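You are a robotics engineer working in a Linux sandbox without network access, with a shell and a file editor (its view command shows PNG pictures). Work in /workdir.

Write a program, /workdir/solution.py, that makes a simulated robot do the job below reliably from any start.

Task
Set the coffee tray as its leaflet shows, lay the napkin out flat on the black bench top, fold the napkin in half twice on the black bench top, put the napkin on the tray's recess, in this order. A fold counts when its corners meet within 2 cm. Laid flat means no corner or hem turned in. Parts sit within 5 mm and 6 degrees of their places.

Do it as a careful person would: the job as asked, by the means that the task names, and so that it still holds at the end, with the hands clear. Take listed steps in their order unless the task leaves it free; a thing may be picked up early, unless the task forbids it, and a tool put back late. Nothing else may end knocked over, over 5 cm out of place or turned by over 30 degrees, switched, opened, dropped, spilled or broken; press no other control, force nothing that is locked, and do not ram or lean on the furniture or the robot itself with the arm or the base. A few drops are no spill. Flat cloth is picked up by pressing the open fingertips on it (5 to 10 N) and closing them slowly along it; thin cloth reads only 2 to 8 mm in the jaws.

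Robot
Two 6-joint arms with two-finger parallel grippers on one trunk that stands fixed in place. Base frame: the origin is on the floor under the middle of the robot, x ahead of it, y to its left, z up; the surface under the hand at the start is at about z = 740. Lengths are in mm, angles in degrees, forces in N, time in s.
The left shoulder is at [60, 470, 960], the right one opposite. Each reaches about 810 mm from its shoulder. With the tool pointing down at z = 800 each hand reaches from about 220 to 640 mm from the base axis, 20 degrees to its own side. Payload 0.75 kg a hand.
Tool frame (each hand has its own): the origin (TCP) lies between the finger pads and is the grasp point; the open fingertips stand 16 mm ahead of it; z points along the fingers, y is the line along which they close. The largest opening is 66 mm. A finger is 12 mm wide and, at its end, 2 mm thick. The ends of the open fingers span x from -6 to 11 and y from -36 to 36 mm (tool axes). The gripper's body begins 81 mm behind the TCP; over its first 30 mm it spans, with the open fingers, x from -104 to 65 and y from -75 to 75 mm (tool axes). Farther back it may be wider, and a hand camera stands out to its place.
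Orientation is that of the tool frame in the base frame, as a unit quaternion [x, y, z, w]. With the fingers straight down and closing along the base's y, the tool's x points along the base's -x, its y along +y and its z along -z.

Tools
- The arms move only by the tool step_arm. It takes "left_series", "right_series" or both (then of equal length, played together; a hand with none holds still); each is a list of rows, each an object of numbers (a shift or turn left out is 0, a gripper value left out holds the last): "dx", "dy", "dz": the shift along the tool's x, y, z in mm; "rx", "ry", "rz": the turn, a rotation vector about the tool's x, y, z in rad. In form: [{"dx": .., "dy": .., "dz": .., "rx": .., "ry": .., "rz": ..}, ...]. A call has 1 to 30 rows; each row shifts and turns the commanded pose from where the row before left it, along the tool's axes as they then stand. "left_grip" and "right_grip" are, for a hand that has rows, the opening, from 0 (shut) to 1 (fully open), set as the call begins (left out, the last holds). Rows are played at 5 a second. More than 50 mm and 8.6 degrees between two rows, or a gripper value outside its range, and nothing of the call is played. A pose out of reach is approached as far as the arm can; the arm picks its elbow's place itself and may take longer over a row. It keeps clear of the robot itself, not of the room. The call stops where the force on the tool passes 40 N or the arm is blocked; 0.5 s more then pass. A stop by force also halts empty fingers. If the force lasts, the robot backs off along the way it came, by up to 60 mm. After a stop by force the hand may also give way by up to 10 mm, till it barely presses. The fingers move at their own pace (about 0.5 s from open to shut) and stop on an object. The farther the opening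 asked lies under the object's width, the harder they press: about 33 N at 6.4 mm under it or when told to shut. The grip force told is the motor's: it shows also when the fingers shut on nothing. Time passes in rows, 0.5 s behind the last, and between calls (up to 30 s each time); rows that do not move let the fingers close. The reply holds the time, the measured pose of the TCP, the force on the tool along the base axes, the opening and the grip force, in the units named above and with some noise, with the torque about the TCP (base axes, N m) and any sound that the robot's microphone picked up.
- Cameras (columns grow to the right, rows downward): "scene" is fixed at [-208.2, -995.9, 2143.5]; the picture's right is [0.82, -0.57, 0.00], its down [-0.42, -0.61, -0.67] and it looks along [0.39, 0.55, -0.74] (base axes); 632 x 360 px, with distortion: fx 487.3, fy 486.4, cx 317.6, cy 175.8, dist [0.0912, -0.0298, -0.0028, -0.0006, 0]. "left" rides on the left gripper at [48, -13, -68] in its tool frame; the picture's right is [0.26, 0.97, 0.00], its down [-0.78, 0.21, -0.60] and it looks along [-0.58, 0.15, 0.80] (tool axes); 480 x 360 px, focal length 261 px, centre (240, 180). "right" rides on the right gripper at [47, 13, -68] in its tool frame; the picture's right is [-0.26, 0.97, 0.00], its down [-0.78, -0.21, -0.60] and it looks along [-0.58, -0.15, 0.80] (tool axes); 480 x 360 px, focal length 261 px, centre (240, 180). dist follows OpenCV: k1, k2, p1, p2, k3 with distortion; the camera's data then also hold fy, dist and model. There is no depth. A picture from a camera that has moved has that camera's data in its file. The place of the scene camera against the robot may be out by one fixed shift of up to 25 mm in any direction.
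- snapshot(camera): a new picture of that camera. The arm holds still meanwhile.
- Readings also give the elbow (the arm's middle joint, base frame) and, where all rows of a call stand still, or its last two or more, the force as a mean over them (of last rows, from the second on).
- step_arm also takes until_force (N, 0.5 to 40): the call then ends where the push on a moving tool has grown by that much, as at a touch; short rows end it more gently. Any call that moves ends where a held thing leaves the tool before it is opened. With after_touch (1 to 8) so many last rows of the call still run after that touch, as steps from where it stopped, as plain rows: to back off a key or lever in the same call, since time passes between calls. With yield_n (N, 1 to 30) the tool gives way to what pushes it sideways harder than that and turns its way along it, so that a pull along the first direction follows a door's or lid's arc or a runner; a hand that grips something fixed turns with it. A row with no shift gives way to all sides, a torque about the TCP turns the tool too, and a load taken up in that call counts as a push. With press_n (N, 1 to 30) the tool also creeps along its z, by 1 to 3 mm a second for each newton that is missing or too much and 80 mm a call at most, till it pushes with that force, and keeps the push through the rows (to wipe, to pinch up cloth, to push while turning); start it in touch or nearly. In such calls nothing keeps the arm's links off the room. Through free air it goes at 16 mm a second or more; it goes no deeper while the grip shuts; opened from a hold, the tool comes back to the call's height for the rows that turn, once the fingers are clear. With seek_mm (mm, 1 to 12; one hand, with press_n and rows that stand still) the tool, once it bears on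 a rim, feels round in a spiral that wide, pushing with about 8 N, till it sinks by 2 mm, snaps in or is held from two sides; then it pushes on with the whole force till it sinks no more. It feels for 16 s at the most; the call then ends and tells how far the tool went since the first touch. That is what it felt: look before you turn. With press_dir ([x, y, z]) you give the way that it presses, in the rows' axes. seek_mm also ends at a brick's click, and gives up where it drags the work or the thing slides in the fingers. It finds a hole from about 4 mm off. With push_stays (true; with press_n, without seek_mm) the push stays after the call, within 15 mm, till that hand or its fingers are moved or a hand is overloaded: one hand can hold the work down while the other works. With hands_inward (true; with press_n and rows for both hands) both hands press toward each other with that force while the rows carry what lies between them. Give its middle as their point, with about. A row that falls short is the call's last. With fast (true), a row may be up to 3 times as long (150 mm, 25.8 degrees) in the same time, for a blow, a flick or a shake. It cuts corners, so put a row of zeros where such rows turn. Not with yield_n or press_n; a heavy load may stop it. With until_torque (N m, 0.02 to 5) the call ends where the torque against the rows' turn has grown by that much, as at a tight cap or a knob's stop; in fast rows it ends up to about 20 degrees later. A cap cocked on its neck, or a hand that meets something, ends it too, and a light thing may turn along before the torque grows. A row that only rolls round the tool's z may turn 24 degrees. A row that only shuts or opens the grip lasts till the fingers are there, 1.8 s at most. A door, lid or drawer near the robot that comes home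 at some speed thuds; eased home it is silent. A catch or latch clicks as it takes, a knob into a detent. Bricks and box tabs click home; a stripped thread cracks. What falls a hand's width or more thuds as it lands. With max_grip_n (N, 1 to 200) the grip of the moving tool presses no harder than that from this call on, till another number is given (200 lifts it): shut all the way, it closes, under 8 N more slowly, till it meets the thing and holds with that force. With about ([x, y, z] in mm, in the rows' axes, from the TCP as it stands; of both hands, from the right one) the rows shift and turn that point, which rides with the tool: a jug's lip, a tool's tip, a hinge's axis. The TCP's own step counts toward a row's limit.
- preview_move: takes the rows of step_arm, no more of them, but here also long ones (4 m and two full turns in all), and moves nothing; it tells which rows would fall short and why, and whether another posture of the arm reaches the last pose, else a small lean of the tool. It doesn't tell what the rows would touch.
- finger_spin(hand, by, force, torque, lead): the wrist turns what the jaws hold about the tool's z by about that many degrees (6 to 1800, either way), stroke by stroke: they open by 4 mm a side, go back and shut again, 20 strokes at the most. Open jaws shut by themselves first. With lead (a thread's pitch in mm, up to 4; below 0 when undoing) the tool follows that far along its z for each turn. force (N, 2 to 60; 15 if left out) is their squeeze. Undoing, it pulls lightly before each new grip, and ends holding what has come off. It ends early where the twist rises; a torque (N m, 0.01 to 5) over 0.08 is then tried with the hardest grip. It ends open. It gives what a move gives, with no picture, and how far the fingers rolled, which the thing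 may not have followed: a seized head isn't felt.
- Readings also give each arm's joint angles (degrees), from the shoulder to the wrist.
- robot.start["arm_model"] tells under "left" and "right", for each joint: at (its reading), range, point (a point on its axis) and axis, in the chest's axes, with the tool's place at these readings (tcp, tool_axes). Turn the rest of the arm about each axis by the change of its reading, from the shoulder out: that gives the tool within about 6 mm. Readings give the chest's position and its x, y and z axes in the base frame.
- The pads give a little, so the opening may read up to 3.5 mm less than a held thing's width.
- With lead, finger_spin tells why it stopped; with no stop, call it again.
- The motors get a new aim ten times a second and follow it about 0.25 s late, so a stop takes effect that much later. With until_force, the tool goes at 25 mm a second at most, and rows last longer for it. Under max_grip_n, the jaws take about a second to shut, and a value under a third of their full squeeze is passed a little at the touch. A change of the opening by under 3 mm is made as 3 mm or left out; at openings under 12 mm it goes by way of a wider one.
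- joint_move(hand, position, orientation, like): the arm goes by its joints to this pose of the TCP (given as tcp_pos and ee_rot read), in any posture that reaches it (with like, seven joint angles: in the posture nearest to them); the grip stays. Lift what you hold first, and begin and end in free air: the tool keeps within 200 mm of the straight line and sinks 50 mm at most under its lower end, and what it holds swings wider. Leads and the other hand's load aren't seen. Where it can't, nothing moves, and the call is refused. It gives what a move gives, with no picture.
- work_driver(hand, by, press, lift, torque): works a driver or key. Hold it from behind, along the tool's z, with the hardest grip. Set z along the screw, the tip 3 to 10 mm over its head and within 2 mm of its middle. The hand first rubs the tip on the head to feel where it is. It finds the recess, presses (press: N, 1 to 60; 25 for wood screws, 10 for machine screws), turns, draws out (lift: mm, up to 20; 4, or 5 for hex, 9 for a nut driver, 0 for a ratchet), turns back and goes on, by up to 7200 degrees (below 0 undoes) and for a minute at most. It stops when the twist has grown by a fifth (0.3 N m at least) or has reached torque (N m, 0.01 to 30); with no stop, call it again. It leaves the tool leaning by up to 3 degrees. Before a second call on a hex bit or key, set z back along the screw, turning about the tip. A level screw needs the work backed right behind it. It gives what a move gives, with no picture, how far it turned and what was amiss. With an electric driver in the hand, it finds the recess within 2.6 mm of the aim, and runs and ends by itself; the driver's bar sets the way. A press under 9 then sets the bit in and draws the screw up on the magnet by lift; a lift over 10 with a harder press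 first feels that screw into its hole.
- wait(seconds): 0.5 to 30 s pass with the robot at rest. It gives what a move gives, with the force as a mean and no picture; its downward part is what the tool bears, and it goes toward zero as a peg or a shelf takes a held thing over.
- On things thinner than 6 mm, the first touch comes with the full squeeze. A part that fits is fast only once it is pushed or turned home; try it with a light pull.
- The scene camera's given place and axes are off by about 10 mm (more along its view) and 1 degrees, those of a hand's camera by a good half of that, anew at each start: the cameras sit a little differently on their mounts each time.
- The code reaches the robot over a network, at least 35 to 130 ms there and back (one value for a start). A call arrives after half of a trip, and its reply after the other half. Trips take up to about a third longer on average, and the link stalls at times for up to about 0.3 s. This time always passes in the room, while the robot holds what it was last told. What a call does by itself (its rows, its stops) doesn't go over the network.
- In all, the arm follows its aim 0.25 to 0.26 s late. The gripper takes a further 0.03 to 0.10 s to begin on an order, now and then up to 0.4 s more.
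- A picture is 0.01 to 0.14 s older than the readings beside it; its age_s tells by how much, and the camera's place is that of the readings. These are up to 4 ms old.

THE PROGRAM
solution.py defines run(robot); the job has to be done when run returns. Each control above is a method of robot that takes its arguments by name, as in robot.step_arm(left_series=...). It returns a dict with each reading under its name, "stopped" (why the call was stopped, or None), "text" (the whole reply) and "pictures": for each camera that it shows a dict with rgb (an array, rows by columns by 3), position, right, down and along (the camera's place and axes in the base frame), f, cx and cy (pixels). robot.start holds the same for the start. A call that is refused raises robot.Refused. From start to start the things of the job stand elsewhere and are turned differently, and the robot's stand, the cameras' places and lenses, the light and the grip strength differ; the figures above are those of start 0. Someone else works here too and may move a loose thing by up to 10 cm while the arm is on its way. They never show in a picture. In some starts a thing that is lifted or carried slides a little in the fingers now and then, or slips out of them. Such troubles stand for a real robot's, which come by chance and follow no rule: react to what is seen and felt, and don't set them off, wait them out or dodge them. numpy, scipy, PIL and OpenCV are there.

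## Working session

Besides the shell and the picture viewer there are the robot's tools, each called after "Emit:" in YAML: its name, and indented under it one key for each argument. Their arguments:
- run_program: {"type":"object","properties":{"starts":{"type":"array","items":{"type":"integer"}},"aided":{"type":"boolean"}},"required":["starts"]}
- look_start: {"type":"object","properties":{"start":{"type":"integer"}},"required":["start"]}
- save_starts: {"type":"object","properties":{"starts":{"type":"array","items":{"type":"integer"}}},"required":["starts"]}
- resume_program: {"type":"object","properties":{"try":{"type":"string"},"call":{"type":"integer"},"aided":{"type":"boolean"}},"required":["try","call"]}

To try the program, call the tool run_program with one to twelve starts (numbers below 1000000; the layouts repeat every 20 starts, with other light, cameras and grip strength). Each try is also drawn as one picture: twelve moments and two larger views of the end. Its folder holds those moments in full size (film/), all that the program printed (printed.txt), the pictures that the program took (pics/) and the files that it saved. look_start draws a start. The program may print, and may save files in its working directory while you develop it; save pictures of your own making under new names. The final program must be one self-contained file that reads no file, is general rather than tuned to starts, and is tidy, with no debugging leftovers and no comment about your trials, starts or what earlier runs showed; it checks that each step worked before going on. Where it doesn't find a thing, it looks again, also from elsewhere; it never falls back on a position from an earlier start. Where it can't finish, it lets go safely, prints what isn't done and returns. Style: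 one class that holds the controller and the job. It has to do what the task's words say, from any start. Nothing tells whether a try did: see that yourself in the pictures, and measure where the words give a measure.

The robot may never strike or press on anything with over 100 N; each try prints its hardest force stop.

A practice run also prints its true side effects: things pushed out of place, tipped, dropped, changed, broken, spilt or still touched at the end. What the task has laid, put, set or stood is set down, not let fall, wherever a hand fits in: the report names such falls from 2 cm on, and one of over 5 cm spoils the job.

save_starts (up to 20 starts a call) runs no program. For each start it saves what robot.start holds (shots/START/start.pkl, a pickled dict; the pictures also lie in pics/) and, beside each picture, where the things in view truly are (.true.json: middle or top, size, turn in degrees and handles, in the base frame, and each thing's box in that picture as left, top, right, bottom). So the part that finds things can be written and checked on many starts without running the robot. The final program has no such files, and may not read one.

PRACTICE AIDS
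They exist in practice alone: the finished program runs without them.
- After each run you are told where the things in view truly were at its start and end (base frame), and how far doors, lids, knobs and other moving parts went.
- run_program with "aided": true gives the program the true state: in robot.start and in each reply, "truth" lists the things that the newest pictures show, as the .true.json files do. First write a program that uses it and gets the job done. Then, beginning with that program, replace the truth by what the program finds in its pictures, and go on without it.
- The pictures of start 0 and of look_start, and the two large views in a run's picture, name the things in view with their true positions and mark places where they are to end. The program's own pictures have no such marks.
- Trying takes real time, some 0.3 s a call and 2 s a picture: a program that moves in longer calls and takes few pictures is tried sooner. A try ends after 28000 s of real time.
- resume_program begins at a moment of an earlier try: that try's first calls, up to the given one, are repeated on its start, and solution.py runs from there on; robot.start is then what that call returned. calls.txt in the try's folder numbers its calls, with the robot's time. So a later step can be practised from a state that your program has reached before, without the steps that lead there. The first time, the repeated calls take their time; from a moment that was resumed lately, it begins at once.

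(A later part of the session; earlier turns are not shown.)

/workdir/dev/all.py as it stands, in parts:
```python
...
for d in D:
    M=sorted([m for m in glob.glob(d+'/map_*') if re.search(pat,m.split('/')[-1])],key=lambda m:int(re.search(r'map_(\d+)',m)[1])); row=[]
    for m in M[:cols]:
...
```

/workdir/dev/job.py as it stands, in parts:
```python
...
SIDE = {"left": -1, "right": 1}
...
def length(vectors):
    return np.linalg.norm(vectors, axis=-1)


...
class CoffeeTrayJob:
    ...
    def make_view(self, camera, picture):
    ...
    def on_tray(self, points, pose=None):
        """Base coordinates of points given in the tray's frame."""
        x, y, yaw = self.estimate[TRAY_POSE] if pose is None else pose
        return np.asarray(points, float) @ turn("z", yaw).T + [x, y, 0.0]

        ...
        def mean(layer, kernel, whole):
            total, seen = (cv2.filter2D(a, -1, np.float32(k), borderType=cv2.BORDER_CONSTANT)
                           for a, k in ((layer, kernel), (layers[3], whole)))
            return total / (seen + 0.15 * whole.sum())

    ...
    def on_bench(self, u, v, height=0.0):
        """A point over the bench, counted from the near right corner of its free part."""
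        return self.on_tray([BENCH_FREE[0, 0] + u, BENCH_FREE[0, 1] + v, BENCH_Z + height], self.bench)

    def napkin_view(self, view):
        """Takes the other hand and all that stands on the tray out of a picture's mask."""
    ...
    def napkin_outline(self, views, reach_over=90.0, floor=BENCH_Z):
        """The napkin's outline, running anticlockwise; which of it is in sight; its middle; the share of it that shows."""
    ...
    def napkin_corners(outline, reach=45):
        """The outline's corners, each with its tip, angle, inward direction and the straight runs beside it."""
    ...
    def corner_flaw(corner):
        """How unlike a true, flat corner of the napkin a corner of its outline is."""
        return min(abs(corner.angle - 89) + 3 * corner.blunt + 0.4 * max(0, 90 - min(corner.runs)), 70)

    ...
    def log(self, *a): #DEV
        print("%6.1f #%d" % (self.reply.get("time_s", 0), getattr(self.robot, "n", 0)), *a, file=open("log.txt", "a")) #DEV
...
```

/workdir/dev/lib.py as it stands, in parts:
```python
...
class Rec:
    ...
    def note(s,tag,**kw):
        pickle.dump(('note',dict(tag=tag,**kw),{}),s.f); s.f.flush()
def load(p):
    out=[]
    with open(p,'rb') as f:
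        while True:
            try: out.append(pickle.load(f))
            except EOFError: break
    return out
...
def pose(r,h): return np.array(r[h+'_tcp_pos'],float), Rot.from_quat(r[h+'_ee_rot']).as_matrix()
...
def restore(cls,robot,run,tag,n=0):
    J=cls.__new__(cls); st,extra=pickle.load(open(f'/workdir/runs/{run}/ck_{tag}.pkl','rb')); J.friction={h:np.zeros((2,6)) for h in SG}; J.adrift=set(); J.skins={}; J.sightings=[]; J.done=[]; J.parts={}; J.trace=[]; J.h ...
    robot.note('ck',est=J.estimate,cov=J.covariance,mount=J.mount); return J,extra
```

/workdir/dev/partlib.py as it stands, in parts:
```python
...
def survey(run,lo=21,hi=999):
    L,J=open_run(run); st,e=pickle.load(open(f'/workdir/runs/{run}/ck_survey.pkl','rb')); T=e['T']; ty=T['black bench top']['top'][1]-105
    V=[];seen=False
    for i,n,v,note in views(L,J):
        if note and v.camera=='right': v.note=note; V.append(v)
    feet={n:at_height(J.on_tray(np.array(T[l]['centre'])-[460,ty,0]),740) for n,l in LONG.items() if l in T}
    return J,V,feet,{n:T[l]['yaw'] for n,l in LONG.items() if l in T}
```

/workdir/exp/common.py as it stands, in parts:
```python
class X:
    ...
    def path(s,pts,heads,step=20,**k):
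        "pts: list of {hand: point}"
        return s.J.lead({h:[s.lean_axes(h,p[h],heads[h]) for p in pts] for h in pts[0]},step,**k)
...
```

View /tmp/m.png

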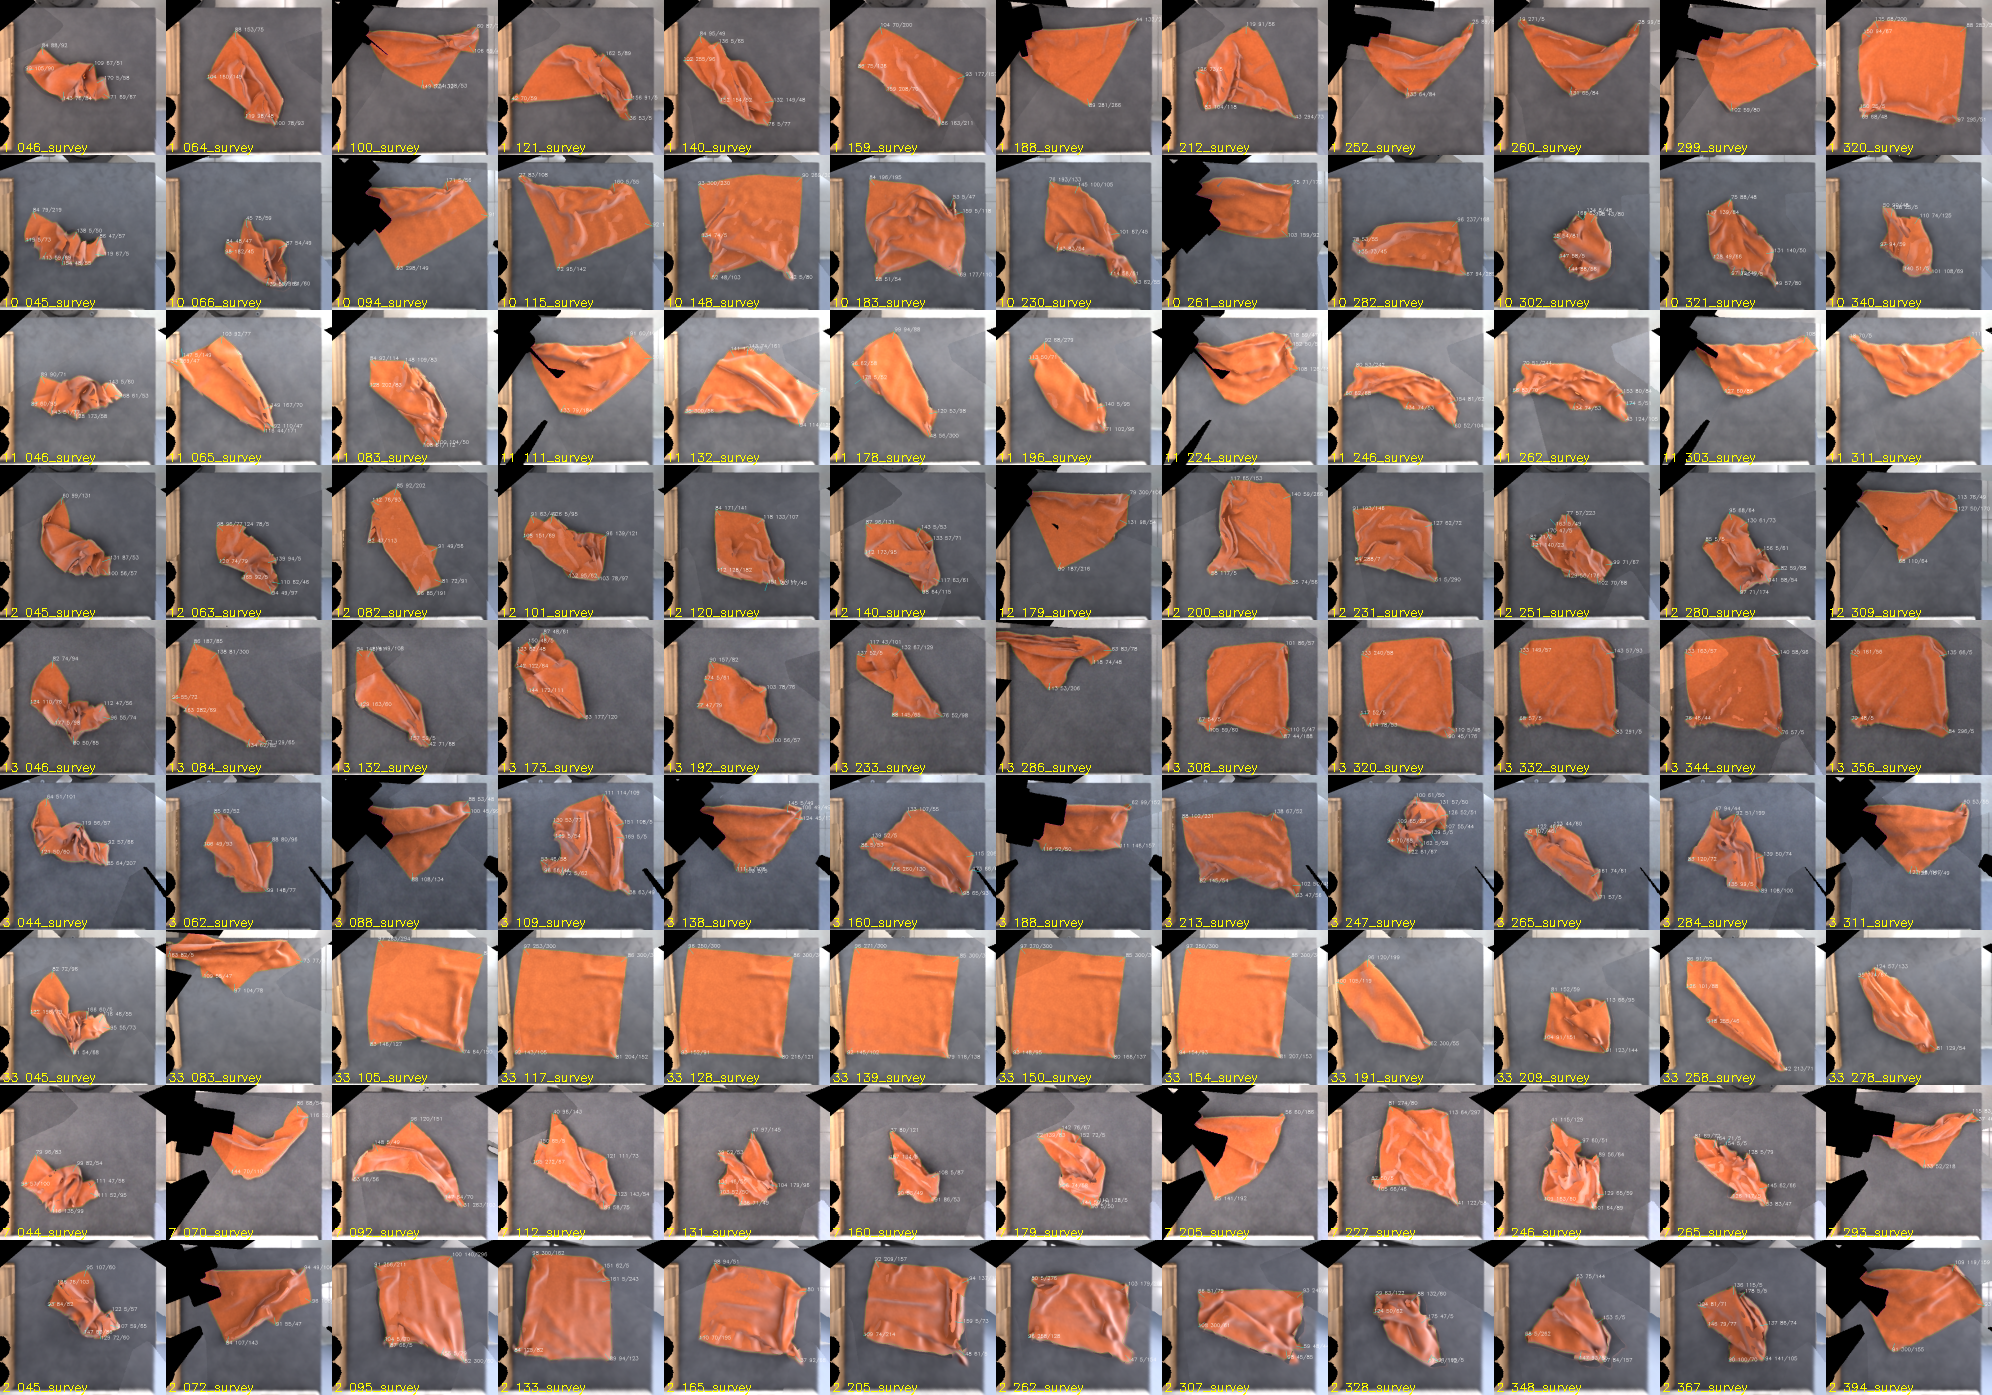

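```bash
cd /workdir && cat > dev/holds.py <<'E'
"holds.py RUN : for each lay, the true corners' distances from the hands before and after"
import sys,glob,re; sys.path.insert(0,'/workdir/dev')
from lib import *
def calls(d):
    out=[]
    for name,kw,r in load(d+'/log.pkl'):
        if name!='note': r.pop('pictures',None); out.append(r)
    return out
def nap(r): return next((t for t in r.get('truth') or [] if t['name']=='napkin'),None)
def tip(r,h): p,R=pose(r,h); return p+R@[2.5,0,16.5]
if __name__=='__main__':
  for d in sorted(glob.glob('/workdir/runs/%s_*'%sys.argv[1])):
    C=calls(d); lines=open(d+'/log.txt').read().split('\n')
    for i,l in enumerate(lines):
        m=re.match(r'\s*[\d.]+ #(\d+) LAY (\w+) (\d+)',l)
        if not m: continue
        n=int(m[1]); k=n+1
        while k+1<len(C) and 'left_tcp_pos' in C[k+1] and C[k+1]['left_finger_gap']<15 and C[k+1]['right_finger_gap']<15 and k<n+2: k+=1
        res=next((x.split()[4] for x in lines[i:] if 'TRUTH survey' in x),'')
        s=''
        for h in('right','left'):
            t=nap(C[k])
            if t:
                D=np.linalg.norm(np.array(t['own_corners'])-tip(C[k],h),axis=1); o=np.argsort(D)
                s+=' %s c%d:%3d c%d:%3d g%.1f>%.1f |'%(h[0],o[0],D[o[0]],o[1],D[o[1]],C[n][h+'_finger_gap'],C[k][h+'_finger_gap'])
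        print(d.split('start')[1],n,m[2][0],m[3],s,res)
E
python3 dev/holds.py 088 | grep ' a '
```

```text
0 127 a 246  r c1: 26 c2:136 g1.7>1.7 | l c0: 25 c3:186 g3.7>2.0 | 0.60
0 444 a 243  r c1: 46 c2:203 g2.0>2.0 | l c0: 23 c3:174 g1.7>1.7 | 
1 109 a 246  r c0: 32 c3:191 g1.8>1.8 | l c2: 28 c1:160 g2.4>2.4 | 0.42
1 198 a 246  r c3: 42 c2: 71 g2.1>2.4 | l c0: 26 c3:250 g2.1>1.8 | 0.46
1 308 a 246  r c2: 29 c1:177 g2.1>2.1 | l c3: 30 c0:207 g1.4>1.4 | 0.84
1 350 a 246  r c1: 34 c2:153 g2.1>1.8 | l c0: 27 c3:191 g2.1>1.8 | 0.54
1 427 a 245  r c3: 40 c0:187 g2.1>2.1 | l c2: 18 c1:185 g3.1>1.4 | 
10 103 a 246  r c2: 26 c3:204 g1.9>1.9 | l c1: 41 c3:212 g0.9>0.0 | 0.61
10 136 a 246  r c2: 29 c3:172 g4.0>3.4 | l c1: 28 c0:198 g2.1>2.1 | 0.76
10 218 a 246  r c3: 17 c2:196 g2.1>2.1 | l c0: 46 c1: 92 g2.5>2.5 | 0.39
10 270 a 246  r c1: 30 c0: 99 g2.7>2.5 | l c3: 28 c2: 38 g1.5>1.5 | 0.38
10 414 a 246  r c0: 32 c1:191 g1.9>2.1 | l c3: 30 c2:223 g1.5>1.5 | 0.94Traceback (most recent call last):
  File "/workdir/dev/holds.py", line 25, in <module>
    s+=' %s c%d:%3d c%d:%3d g%.1f>%.1f |'%(h[0],o[0],D[o[0]],o[1],D[o[1]],C[n][h+'_finger_gap'],C[k][h+'_finger_gap'])
                                                                          ~~~~^^^^^^^^^^^^^^^^^
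KeyError: 'right_finger_gap'
```

```bash
cd /workdir && sed -i "s/n=int(m\[1\]); k=n+1/n=int(m[1]); k=n+1\n        while 'left_tcp_pos' not in C[n]: n-=1/" dev/holds.py && python3 dev/holds.py 088 > /tmp/h.txt; grep ' a ' /tmp/h.txt | tail -n +13; echo;  grep ' t ' /tmp/h.txt
```

```text
11 120 a 246  r c2: 26 c3:181 g2.0>2.0 | l c0:102 c1:108 g5.1>1.4 | 0.51
11 234 a 246  r c2: 41 c3:107 g2.0>2.0 | l c0: 15 c1:129 g2.0>2.0 | 0.29
11 397 a 246  r c1: 16 c0:212 g2.0>2.0 | l c2: 25 c0: 61 g2.0>1.7 | 0.33
12 188 a 246  r c1: 34 c0:195 g1.9>1.9 | l c2: 11 c3:184 g2.6>2.4 | 0.59
12 219 a 169  r c0: 58 c1:122 g1.9>2.0 | l c3: 27 c0: 98 g7.8>1.7 | 0.42
12 317 a 246  r c3: 19 c2:138 g2.7>2.7 | l c0: 24 c1:197 g2.0>1.9 | 0.65
12 498 a 246  r c2: 18 c3:118 g2.0>2.0 | l c1: 24 c0:102 g7.1>1.9 | 
13 296 a 246  r c0: 26 c1:147 g1.8>1.8 | l c3: 28 c2:160 g1.3>1.3 | 0.61
2 81 a 246  r c1: 17 c0:220 g1.9>2.7 | l c0: 27 c1:178 g1.9>1.9 | 0.62
2 153 a 246  r c2: 31 c3:199 g1.9>1.7 | l c1: 28 c0:131 g2.0>1.9 | 0.68
2 250 a 246  r c3: 31 c2:144 g1.7>1.7 | l c0: 28 c1:157 g2.0>2.2 | 0.61
2 294 a 246  r c2: 20 c3:110 g2.2>2.2 | l c1: 29 c0:139 g2.0>1.9 | 0.48
2 426 a 246  r c0: 30 c1:190 g1.9>1.9 | l c3: 22 c2:197 g1.5>1.4 | 
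3 97 a 246  r c3: 12 c0:133 g1.6>1.5 | l c2: 22 c1:189 g2.1>1.9 | 0.47
3 148 a 246  r c2: 26 c3:200 g2.2>2.4 | l c0: 76 c1: 88 g7.3>2.2 | 0.47
3 201 a 246  r c1: 75 c2:146 g1.8>1.8 | l c0: 39 c3:145 g2.5>2.2 | 0.61
3 234 a 191  r c1:199 c2:244 g2.5>0.4 | l c1: 42 c2:165 g2.4>2.4 | 0.16
3 357 a 246  r c2: 28 c1:220 g2.5>2.5 | l c3: 16 c1:119 g1.9>0.0 | 0.51
3 404 a 246  r c2: 37 c1:166 g3.0>3.0 | l c0: 40 c3: 91 g4.3>1.9 | 0.37
33 93 a 246  r c0: 33 c3:182 g1.5>1.5 | l c1: 31 c2:196 g1.8>1.8 | 0.88
4 113 a 234  r c0: 38 c1:203 g1.8>1.8 | l c3: 29 c1:180 g2.4>2.4 | 0.69
4 220 a 246  r c1: 25 c2:188 g2.1>1.8 | l c0: 26 c3:182 g1.8>1.8 | 0.80
4 291 a 246  r c2: 29 c3:191 g2.1>2.1 | l c1: 25 c0:165 g3.5>2.4 | 0.73
4 372 a 246  r c2: 22 c3:238 g2.1>2.1 | l c2:256 c1:307 g2.1>0.0 | 0.18
5 79 a 195  r c2: 87 c1:184 g2.2>2.1 | l c1: 18 c0:202 g2.0>2.0 | 0.63
5 160 a 246  r c3: 26 c2:115 g2.2>2.4 | l c0: 26 c1:160 g3.4>2.0 | 0.52
5 229 a 246  r c1: 32 c0:205 g2.0>2.1 | l c2: 28 c3:170 g2.1>2.1 | 0.76
5 393 a 246  r c0: 28 c3:249 g1.7>1.8 | l c3: 49 c0:240 g2.0>0.0 | 0.92
7 80 a 246  r c2: 21 c3:197 g1.9>1.9 | l c0: 28 c3:162 g2.2>2.2 | 0.33
7 215 a 246  r c1: 32 c2:209 g1.9>1.9 | l c0: 34 c2:174 g1.9>1.9 | 0.51

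0 110 t 261  r c1: 27 c2:198 g1.7>1.7 | l c3: 36 c2:185 g2.0>2.0 | 0.44
0 169 t 246  r c2: 15 c1:200 g2.0>2.0 | l c3: 33 c0:247 g1.4>1.4 | 0.84
0 427 t 290  r c1: 45 c0:215 g2.0>2.0 | l c3: 23 c2:235 g1.7>1.7 | 0.41
1 92 t 290  r c0: 36 c3:230 g1.8>1.8 | l c2: 48 c1:189 g2.1>2.1 | 0.35
1 180 t 283  r c3: 60 c2:167 g2.4>2.1 | l c1: 19 c0:244 g1.8>1.8 | 0.49
1 244 t 290  r c0: 25 c1:227 g2.1>2.1 | l c2: 21 c1:212 g2.1>2.1 | 0.34
1 291 t 269  r c2: 27 c1:219 g2.1>2.1 | l c1:114 c0:116 g1.8>1.8 | 0.57
1 409 t 240  r c3: 33 c0:175 g4.2>2.1 | l c1: 52 c0:108 g2.1>2.1 | 0.45
10 86 t 260  r c2: 27 c3:201 g2.1>1.9 | l c3: 75 c0:116 g1.3>1.3 | 0.55
10 170 t 246  r c3: 44 c2:235 g0.6>0.0 | l c0: 30 c1:256 g2.1>2.1 | 0.65
10 253 t 240  r c1: 23 c0:108 g2.9>2.7 | l c2:105 c3:136 g2.3>2.3 | 0.38
10 397 t 290  r c0: 34 c1: 78 g2.1>1.9 | l c2: 41 c3:194 g1.7>1.7 | 0.28
10 472 t 250  r c1: 24 c0:180 g1.5>1.5 | l c2: 22 c3:193 g2.1>2.1 | 
11 103 t 262  r c2: 31 c3:212 g2.0>2.0 | l c0: 87 c1:151 g2.4>2.4 | 0.51
11 216 t 240  r c2: 43 c3:189 g7.5>2.0 | l c0: 95 c1:120 g1.7>1.7 | 0.40
11 294 t 290  r c0: 21 c3:157 g2.0>2.0 | l c2: 59 c1:158 g2.0>2.0 | 0.36
11 380 t 255  r c1: 20 c0:200 g2.0>2.0 | l c3: 14 c2:215 g2.0>2.0 | 0.39
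12 170 t 251  r c1: 35 c2:191 g1.9>1.9 | l c3: 84 c0:150 g1.7>1.7 | 0.47
12 300 t 240  r c3: 20 c2: 98 g2.9>2.7 | l c1: 45 c2:167 g1.5>1.5 | 0.36
12 349 t 246  r c2: 45 c3:192 g1.5>1.5 | l c1: 30 c0:217 g2.2>2.0 | 0.81
13 275 t 259  r c0: 26 c3:233 g1.8>1.8 | l c1: 57 c2: 67 g1.8>2.0 | 0.29
13 387 t 272  r c0:432 c3:433 g12.0>0.0 | l c0: 80 c1:118 g2.0>2.1 | 0.32
2 64 t 270  r c1: 23 c0:205 g1.9>1.9 | l c3: 81 c2:163 g1.9>1.9 | 0.45
2 115 t 213  r c2: 36 c3:202 g3.7>1.4 | l c3: 11 c2:168 g4.2>1.4 | 0.76
2 386 t 240  r c0: 29 c1:219 g1.9>1.9 | l c1: 67 c2:139 g1.4>1.4 | 0.56
3 80 t 259  r c3:  7 c0:100 g1.8>1.6 | l c1: 34 c0:177 g2.2>2.2 | 0.36
3 130 t 269  r c2: 28 c3:231 g2.4>2.2 | l c0: 52 c1:161 g1.9>1.9 | 0.37
3 180 t 257  r c1: 77 c2: 89 g1.8>1.8 | l c3: 38 c0: 86 g1.9>1.9 | 0.29
3 303 t 272  r c2: 32 c3:224 g2.5>2.5 | l c0: 49 c3:126 g2.2>2.2 | 0.39
3 339 t 240  r c2: 28 c3:217 g2.5>2.5 | l c0: 98 c1:126 g1.3>1.3 | 0.44
3 387 t 240  r c2: 44 c1:186 g3.0>3.1 | l c3: 75 c0:140 g2.2>2.2 | 0.42
33 74 t 290  r c0: 25 c3:142 g1.6>1.5 | l c2: 44 c1:189 g2.1>2.4 | 0.36
4 84 t 240  r c0: 48 c2:102 g1.8>1.8 | l c1: 73 c2:170 g1.8>1.8 | 0.31
4 149 t 251  r c3: 16 c0: 20 g8.8>3.1 | l c2:  6 c1: 77 g2.1>2.4 | 0.19
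4 203 t 245  r c1: 27 c0:247 g2.1>2.1 | l c3: 86 c2:161 g2.4>3.5 | 0.50
4 254 t 246  r c2: 25 c1:265 g1.8>1.8 | l c3: 32 c0:196 g2.4>1.8 | 0.79
4 354 t 240  r c2: 22 c1:172 g2.1>2.1 | l c0:107 c3:108 g1.8>1.8 | 0.51
5 62 t 240  r c3: 74 c2: 79 g2.2>2.2 | l c0: 35 c1:192 g3.2>3.4 | 0.20
5 123 t 229  r c3: 33 c2:218 g2.0>1.8 | l c0: 31 c3:250 g1.8>1.8 | 0.74
5 212 t 240  r c1: 31 c0:152 g2.2>2.0 | l c3: 88 c0:153 g2.1>2.0 | 0.47
5 272 t 246  r c0: 29 c3:251 g3.6>2.0 | l c3: 30 c0:249 g2.7>2.2 | 0.93
7 62 t 290  r c2: 18 c1:171 g1.9>1.9 | l c0: 27 c1:205 g1.9>1.9 | 0.28
7 197 t 255  r c1: 29 c3:213 g1.9>1.9 | l c3:105 c2:136 g1.4>1.4 | 0.38
7 285 t 290  r c2: 19 c1:132 g2.4>2.2 | l c0: 43 c3:171 g2.2>2.2 | 0.23
7 331 t 290  r c0: 27 c3:135 g1.9>1.7 | l c2:  9 c3:229 g2.2>2.2 | 0.33
7 440 t 244  r c2: 23 c1:196 g2.2>2.2 | l c0: 81 c1:101 g2.4>2.2 | 0.41
```

```bash
cd /workdir && cat > /tmp/b.py <<'E'
import sys; sys.path.insert(0,'/workdir/dev')
from holds import *
import cv2
ims=[]
for d in sorted(glob.glob('/workdir/runs/088_*')):
    C=calls(d); lines=open(d+'/log.txt').read().split('\n'); ty=int(re.search(r'TY (-?\d+)',''.join(lines))[1]); o0=np.array([255,ty+117,740])
    for i,l in enumerate(lines):
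        m=re.match(r'\s*[\d.]+ #(\d+) LAY away (\d+)',l)
        if not m: continue
        n=int(m[1]); k=n+1
        while k+1<len(C) and 'left_tcp_pos' in C[k+1] and C[k+1]['left_finger_gap']<15 and C[k+1]['right_finger_gap']<15 and k<n+2: k+=1
        t=nap(C[k])
        if not t: continue
        P=np.array(t['own_corners']); D={h:np.linalg.norm(P-tip(C[k],h),axis=1) for h in('right','left')}; a,b=D['right'].argmin(),D['left'].argmin()
        if (a-b)%2==0 or max(D['right'][a],D['left'][b])>45 or C[k]['left_finger_gap']<.5: continue
        nx=next((x for x in lines[i:] if 'TRUTH survey' in x),None)
        if not nx: continue
        f=lambda j:(P[j%4]-o0).astype(int).tolist()
        print(d.split('start')[1],n,'R',f(a),'L',f(b),'freeR',f(b+2),'freeL',f(a+2),nx.split()[4])
        s=int(nx.split()[1][1:]); 
        pre=sorted(glob.glob(d+'/map_*survey.png')); pre=[p for p in pre if int(re.search(r'map_(\d+)',p)[1])<n][-1]
        im=np.vstack([cv2.resize(cv2.imread(p)[10:440,50:510],None,fx=.38,fy=.38,interpolation=cv2.INTER_AREA) for p in(pre,d+'/map_%03d_survey.png'%s)]); cv2.putText(im,'%s %d'%(d.split('start')[1],n),(2,175),0,.45,(0,255,255)); ims.append(im)
ims+=[0*ims[0]]*(-len(ims)%9)
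cv2.imwrite('/tmp/m.png',np.vstack([np.hstack(ims[k:k+9]) for k in range(0,len(ims),9)]))
E
python3 /tmp/b.py
```

```text
0 127 R [193, 54, 106] L [226, 307, 94] freeR [99, 22, 1] freeL [44, 281, 1] 0.60
1 198 R [27, 51, 290] L [90, 314, 335] freeR [6, 24, 280] freeL [25, 177, 101] 0.46
1 308 R [226, 35, 87] L [242, 295, 79] freeR [56, 74, 0] freeL [20, 315, 9] 0.84
1 350 R [215, 72, 55] L [220, 316, 93] freeR [66, 28, 16] freeL [40, 259, 4] 0.54
10 136 R [221, 46, 104] L [221, 313, 101] freeR [53, 52, 1] freeL [34, 333, 1] 0.76
10 414 R [224, 44, 101] L [222, 314, 100] freeR [32, 30, 1] freeL [-3, 315, 11] 0.94
11 397 R [206, 60, 56] L [222, 310, 106] freeR [233, 260, 39] freeL [81, 236, 21] 0.33
12 188 R [226, 37, 78] L [217, 302, 84] freeR [72, 186, 5] freeL [45, 268, 1] 0.59
12 317 R [199, 41, 70] L [221, 312, 84] freeR [89, 38, 1] freeL [23, 275, 10] 0.65
13 296 R [197, 21, 90] L [220, 283, 58] freeR [73, 93, 17] freeL [69, 301, 6] 0.61
2 81 R [33, 89, 332] L [76, 288, 323] freeR [17, 26, 66] freeL [37, 293, 84] 0.62
2 153 R [178, 71, 77] L [234, 304, 82] freeR [32, 104, 1] freeL [115, 336, 1] 0.68
2 250 R [227, 55, 69] L [211, 317, 64] freeR [90, 50, 4] freeL [74, 301, 1] 0.61
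2 294 R [202, 47, 94] L [188, 306, 65] freeR [143, 54, 1] freeL [96, 327, 5] 0.48
3 97 R [204, 46, 87] L [215, 321, 90] freeR [140, 137, 1] freeL [40, 272, 3] 0.47
33 93 R [213, 35, 90] L [226, 313, 102] freeR [29, 90, 1] freeL [46, 357, 1] 0.88
4 113 R [218, 24, 94] L [222, 304, 96] freeR [75, 193, 1] freeL [-4, 294, 6] 0.69
4 220 R [220, 37, 97] L [235, 309, 88] freeR [39, 36, 3] freeL [52, 309, 0] 0.80
4 291 R [215, 39, 105] L [225, 312, 87] freeR [38, 103, 0] freeL [70, 324, 8] 0.73
5 160 R [204, 51, 105] L [209, 316, 80] freeR [148, 5, 1] freeL [64, 279, 12] 0.52
5 229 R [224, 40, 70] L [213, 323, 87] freeR [13, 49, 3] freeL [65, 323, 1] 0.76
7 215 R [192, 78, 103] L [234, 318, 89] freeR [74, 206, 21] freeL [44, 267, 20] 0.51
```

View /tmp/m.png

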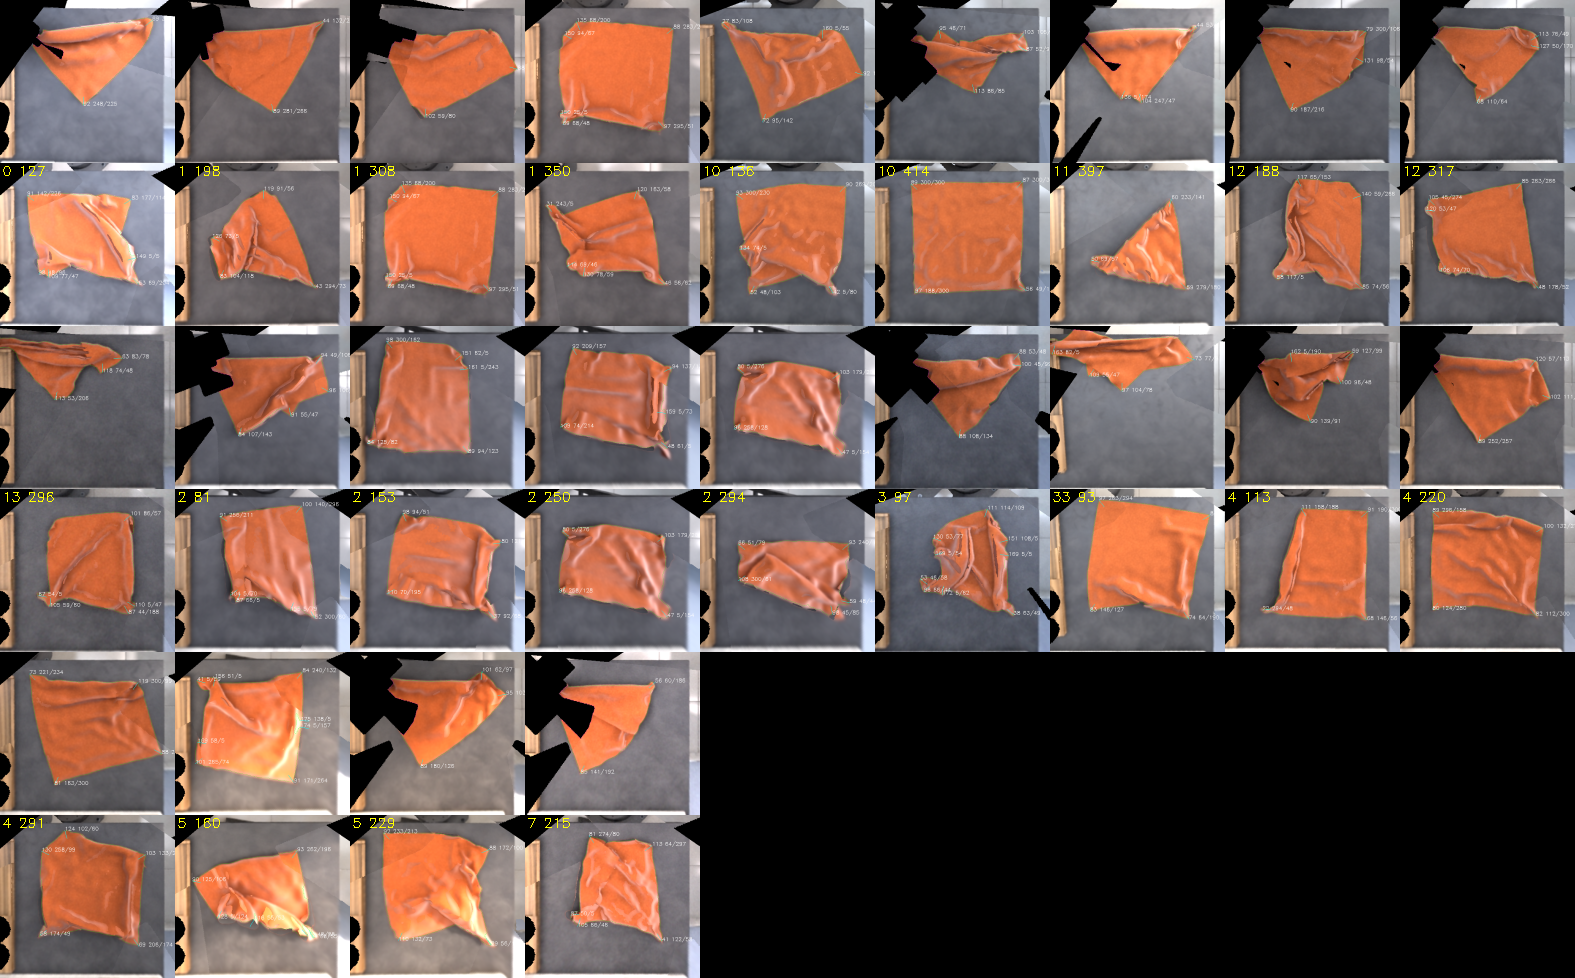

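```bash
cd /workdir
python3 dev/build.py; cat > dev/surveys.py <<'E'
"surveys.py RUN... : re-computes the surveys' outlines with truth -> /tmp/surv.pkl"
import sys,glob,re; sys.path.insert(0,'/workdir/dev')
from replay import *
from lib import restore
out=[]
for d in [d for a in sys.argv[1:] for d in sorted(glob.glob('/workdir/runs/%s*'%a))]:
    run=d.split('/')[-1]; L=load(d+'/log.pkl'); txt=open(d+'/log.txt').read()
    class R: start=L[0][2]; note=lambda *a,**k:None
    J,_=restore(CoffeeTrayJob,R(),run,'cal'); ty=round((J.estimate[35]+72)/100)*100-72
    want={int(m):k for m,k in re.findall(r'map_(\d+)_(survey|nearr|nearl)',' '.join(glob.glob(d+'/map_*')))}
    n=0; V=[]
    for name,kw,r in L:
        if name=='note': continue
        n+=name!='start'
        if 'left_tcp_pos' in r: J.note(r)
        if name=='snapshot' and n>41:
            V=V[-1:]+[J.napkin_view(J.make_view(kw['camera'],r['pictures'][kw['camera']]))]
            t=next((t for t in r.get('truth') or [] if t['name']=='napkin'),None)
            if n in want and t:
                o=J.napkin_outline(V if want[n]=='survey' else V[-1:])
                if o: out.append(dict(run=run,n=n,kind=want[n],o=o,C=J.on_tray(np.array(t['own_corners'])-[460,ty,0]),open=t['lies_open'],mosaic=J.mosaic.astype(np.uint8),g0=J.picture[1][0,0],gx=J.picture[1][1,0]-J.picture[1][0,0],gy=J.picture[1][0,1]-J.picture[1][0,0],origin=J.on_bench(0,0),tips={h:J.tip(h) for h in SIDE},gap=dict(J.gap)))
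pickle.dump(out,open('/tmp/surv.pkl','wb')); print(len(out))
E
time python3 dev/surveys.py 088; cat > /tmp/c.py <<'E'
import sys; sys.path.insert(0,'/workdir/dev')
from replay import *
S=pickle.load(open('/tmp/surv.pkl','rb')); J=CoffeeTrayJob; rows=[]
for s in S:
    if s['open']>.85: continue
    for c in J.napkin_corners(s['o']):
        D=np.sort(length((s['C']-c.tip)[:,:2])); rows.append((s['kind']=='survey',J.corner_flaw(c),D[0],D[1],c.angle,c.blunt,*c.runs))
R=np.array(rows)
for k in (1,0):
  for a,b in((0,5),(5,10),(10,15),(15,20),(20,30),(30,45),(45,71)):
    m=R[(R[:,0]==k)&(R[:,1]>=a)&(R[:,1]<b)]; print(k,a,b,len(m),'true<10 %.2f  <25 %.2f single %.2f'%((m[:,2]<10).mean(),(m[:,2]<25).mean(),((m[:,2]<10)&(m[:,3]>50)).mean()))
E
python3 /tmp/c.py
```

```text
NO ATTRIBUTE lead 2095
NO ATTRIBUTE lead 2097
NO ATTRIBUTE lead 2151
497
1 0 5 3 true<10 1.00  <25 1.00 single 1.00
1 5 10 23 true<10 0.87  <25 0.87 single 0.87
1 10 15 39 true<10 0.69  <25 0.77 single 0.69
1 15 20 37 true<10 0.38  <25 0.49 single 0.30
1 20 30 93 true<10 0.41  <25 0.44 single 0.37
1 30 45 149 true<10 0.30  <25 0.40 single 0.30
1 45 71 479 true<10 0.29  <25 0.43 single 0.26
0 0 5 2 true<10 1.00  <25 1.00 single 1.00
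0 5 10 19 true<10 0.84  <25 0.89 single 0.84
0 10 15 33 true<10 0.94  <25 0.97 single 0.91
0 15 20 39 true<10 0.64  <25 0.69 single 0.62
0 20 30 91 true<10 0.55  <25 0.63 single 0.48
0 30 45 138 true<10 0.47  <25 0.58 single 0.42
0 45 71 443 true<10 0.20  <25 0.37 single 0.17
real	0m43.736s
user	0m36.128s
sys	0m6.449s
```

```bash
cd /workdir; wc -l src/*.py
```

```text
    79 src/00_head.py
    90 src/05_helpers.py
   240 src/10_arm.py
   113 src/20_camera.py
   236 src/30_tray.py
    73 src/40_room.py
   189 src/42_parts_see.py
   291 src/45_parts_move.py
   126 src/50_napkin.py
   170 src/60_cloth.py
   233 src/65_spread.py
   161 src/70_fold.py
    43 src/80_dev.py
     4 src/90_run.py
  2048 total
```

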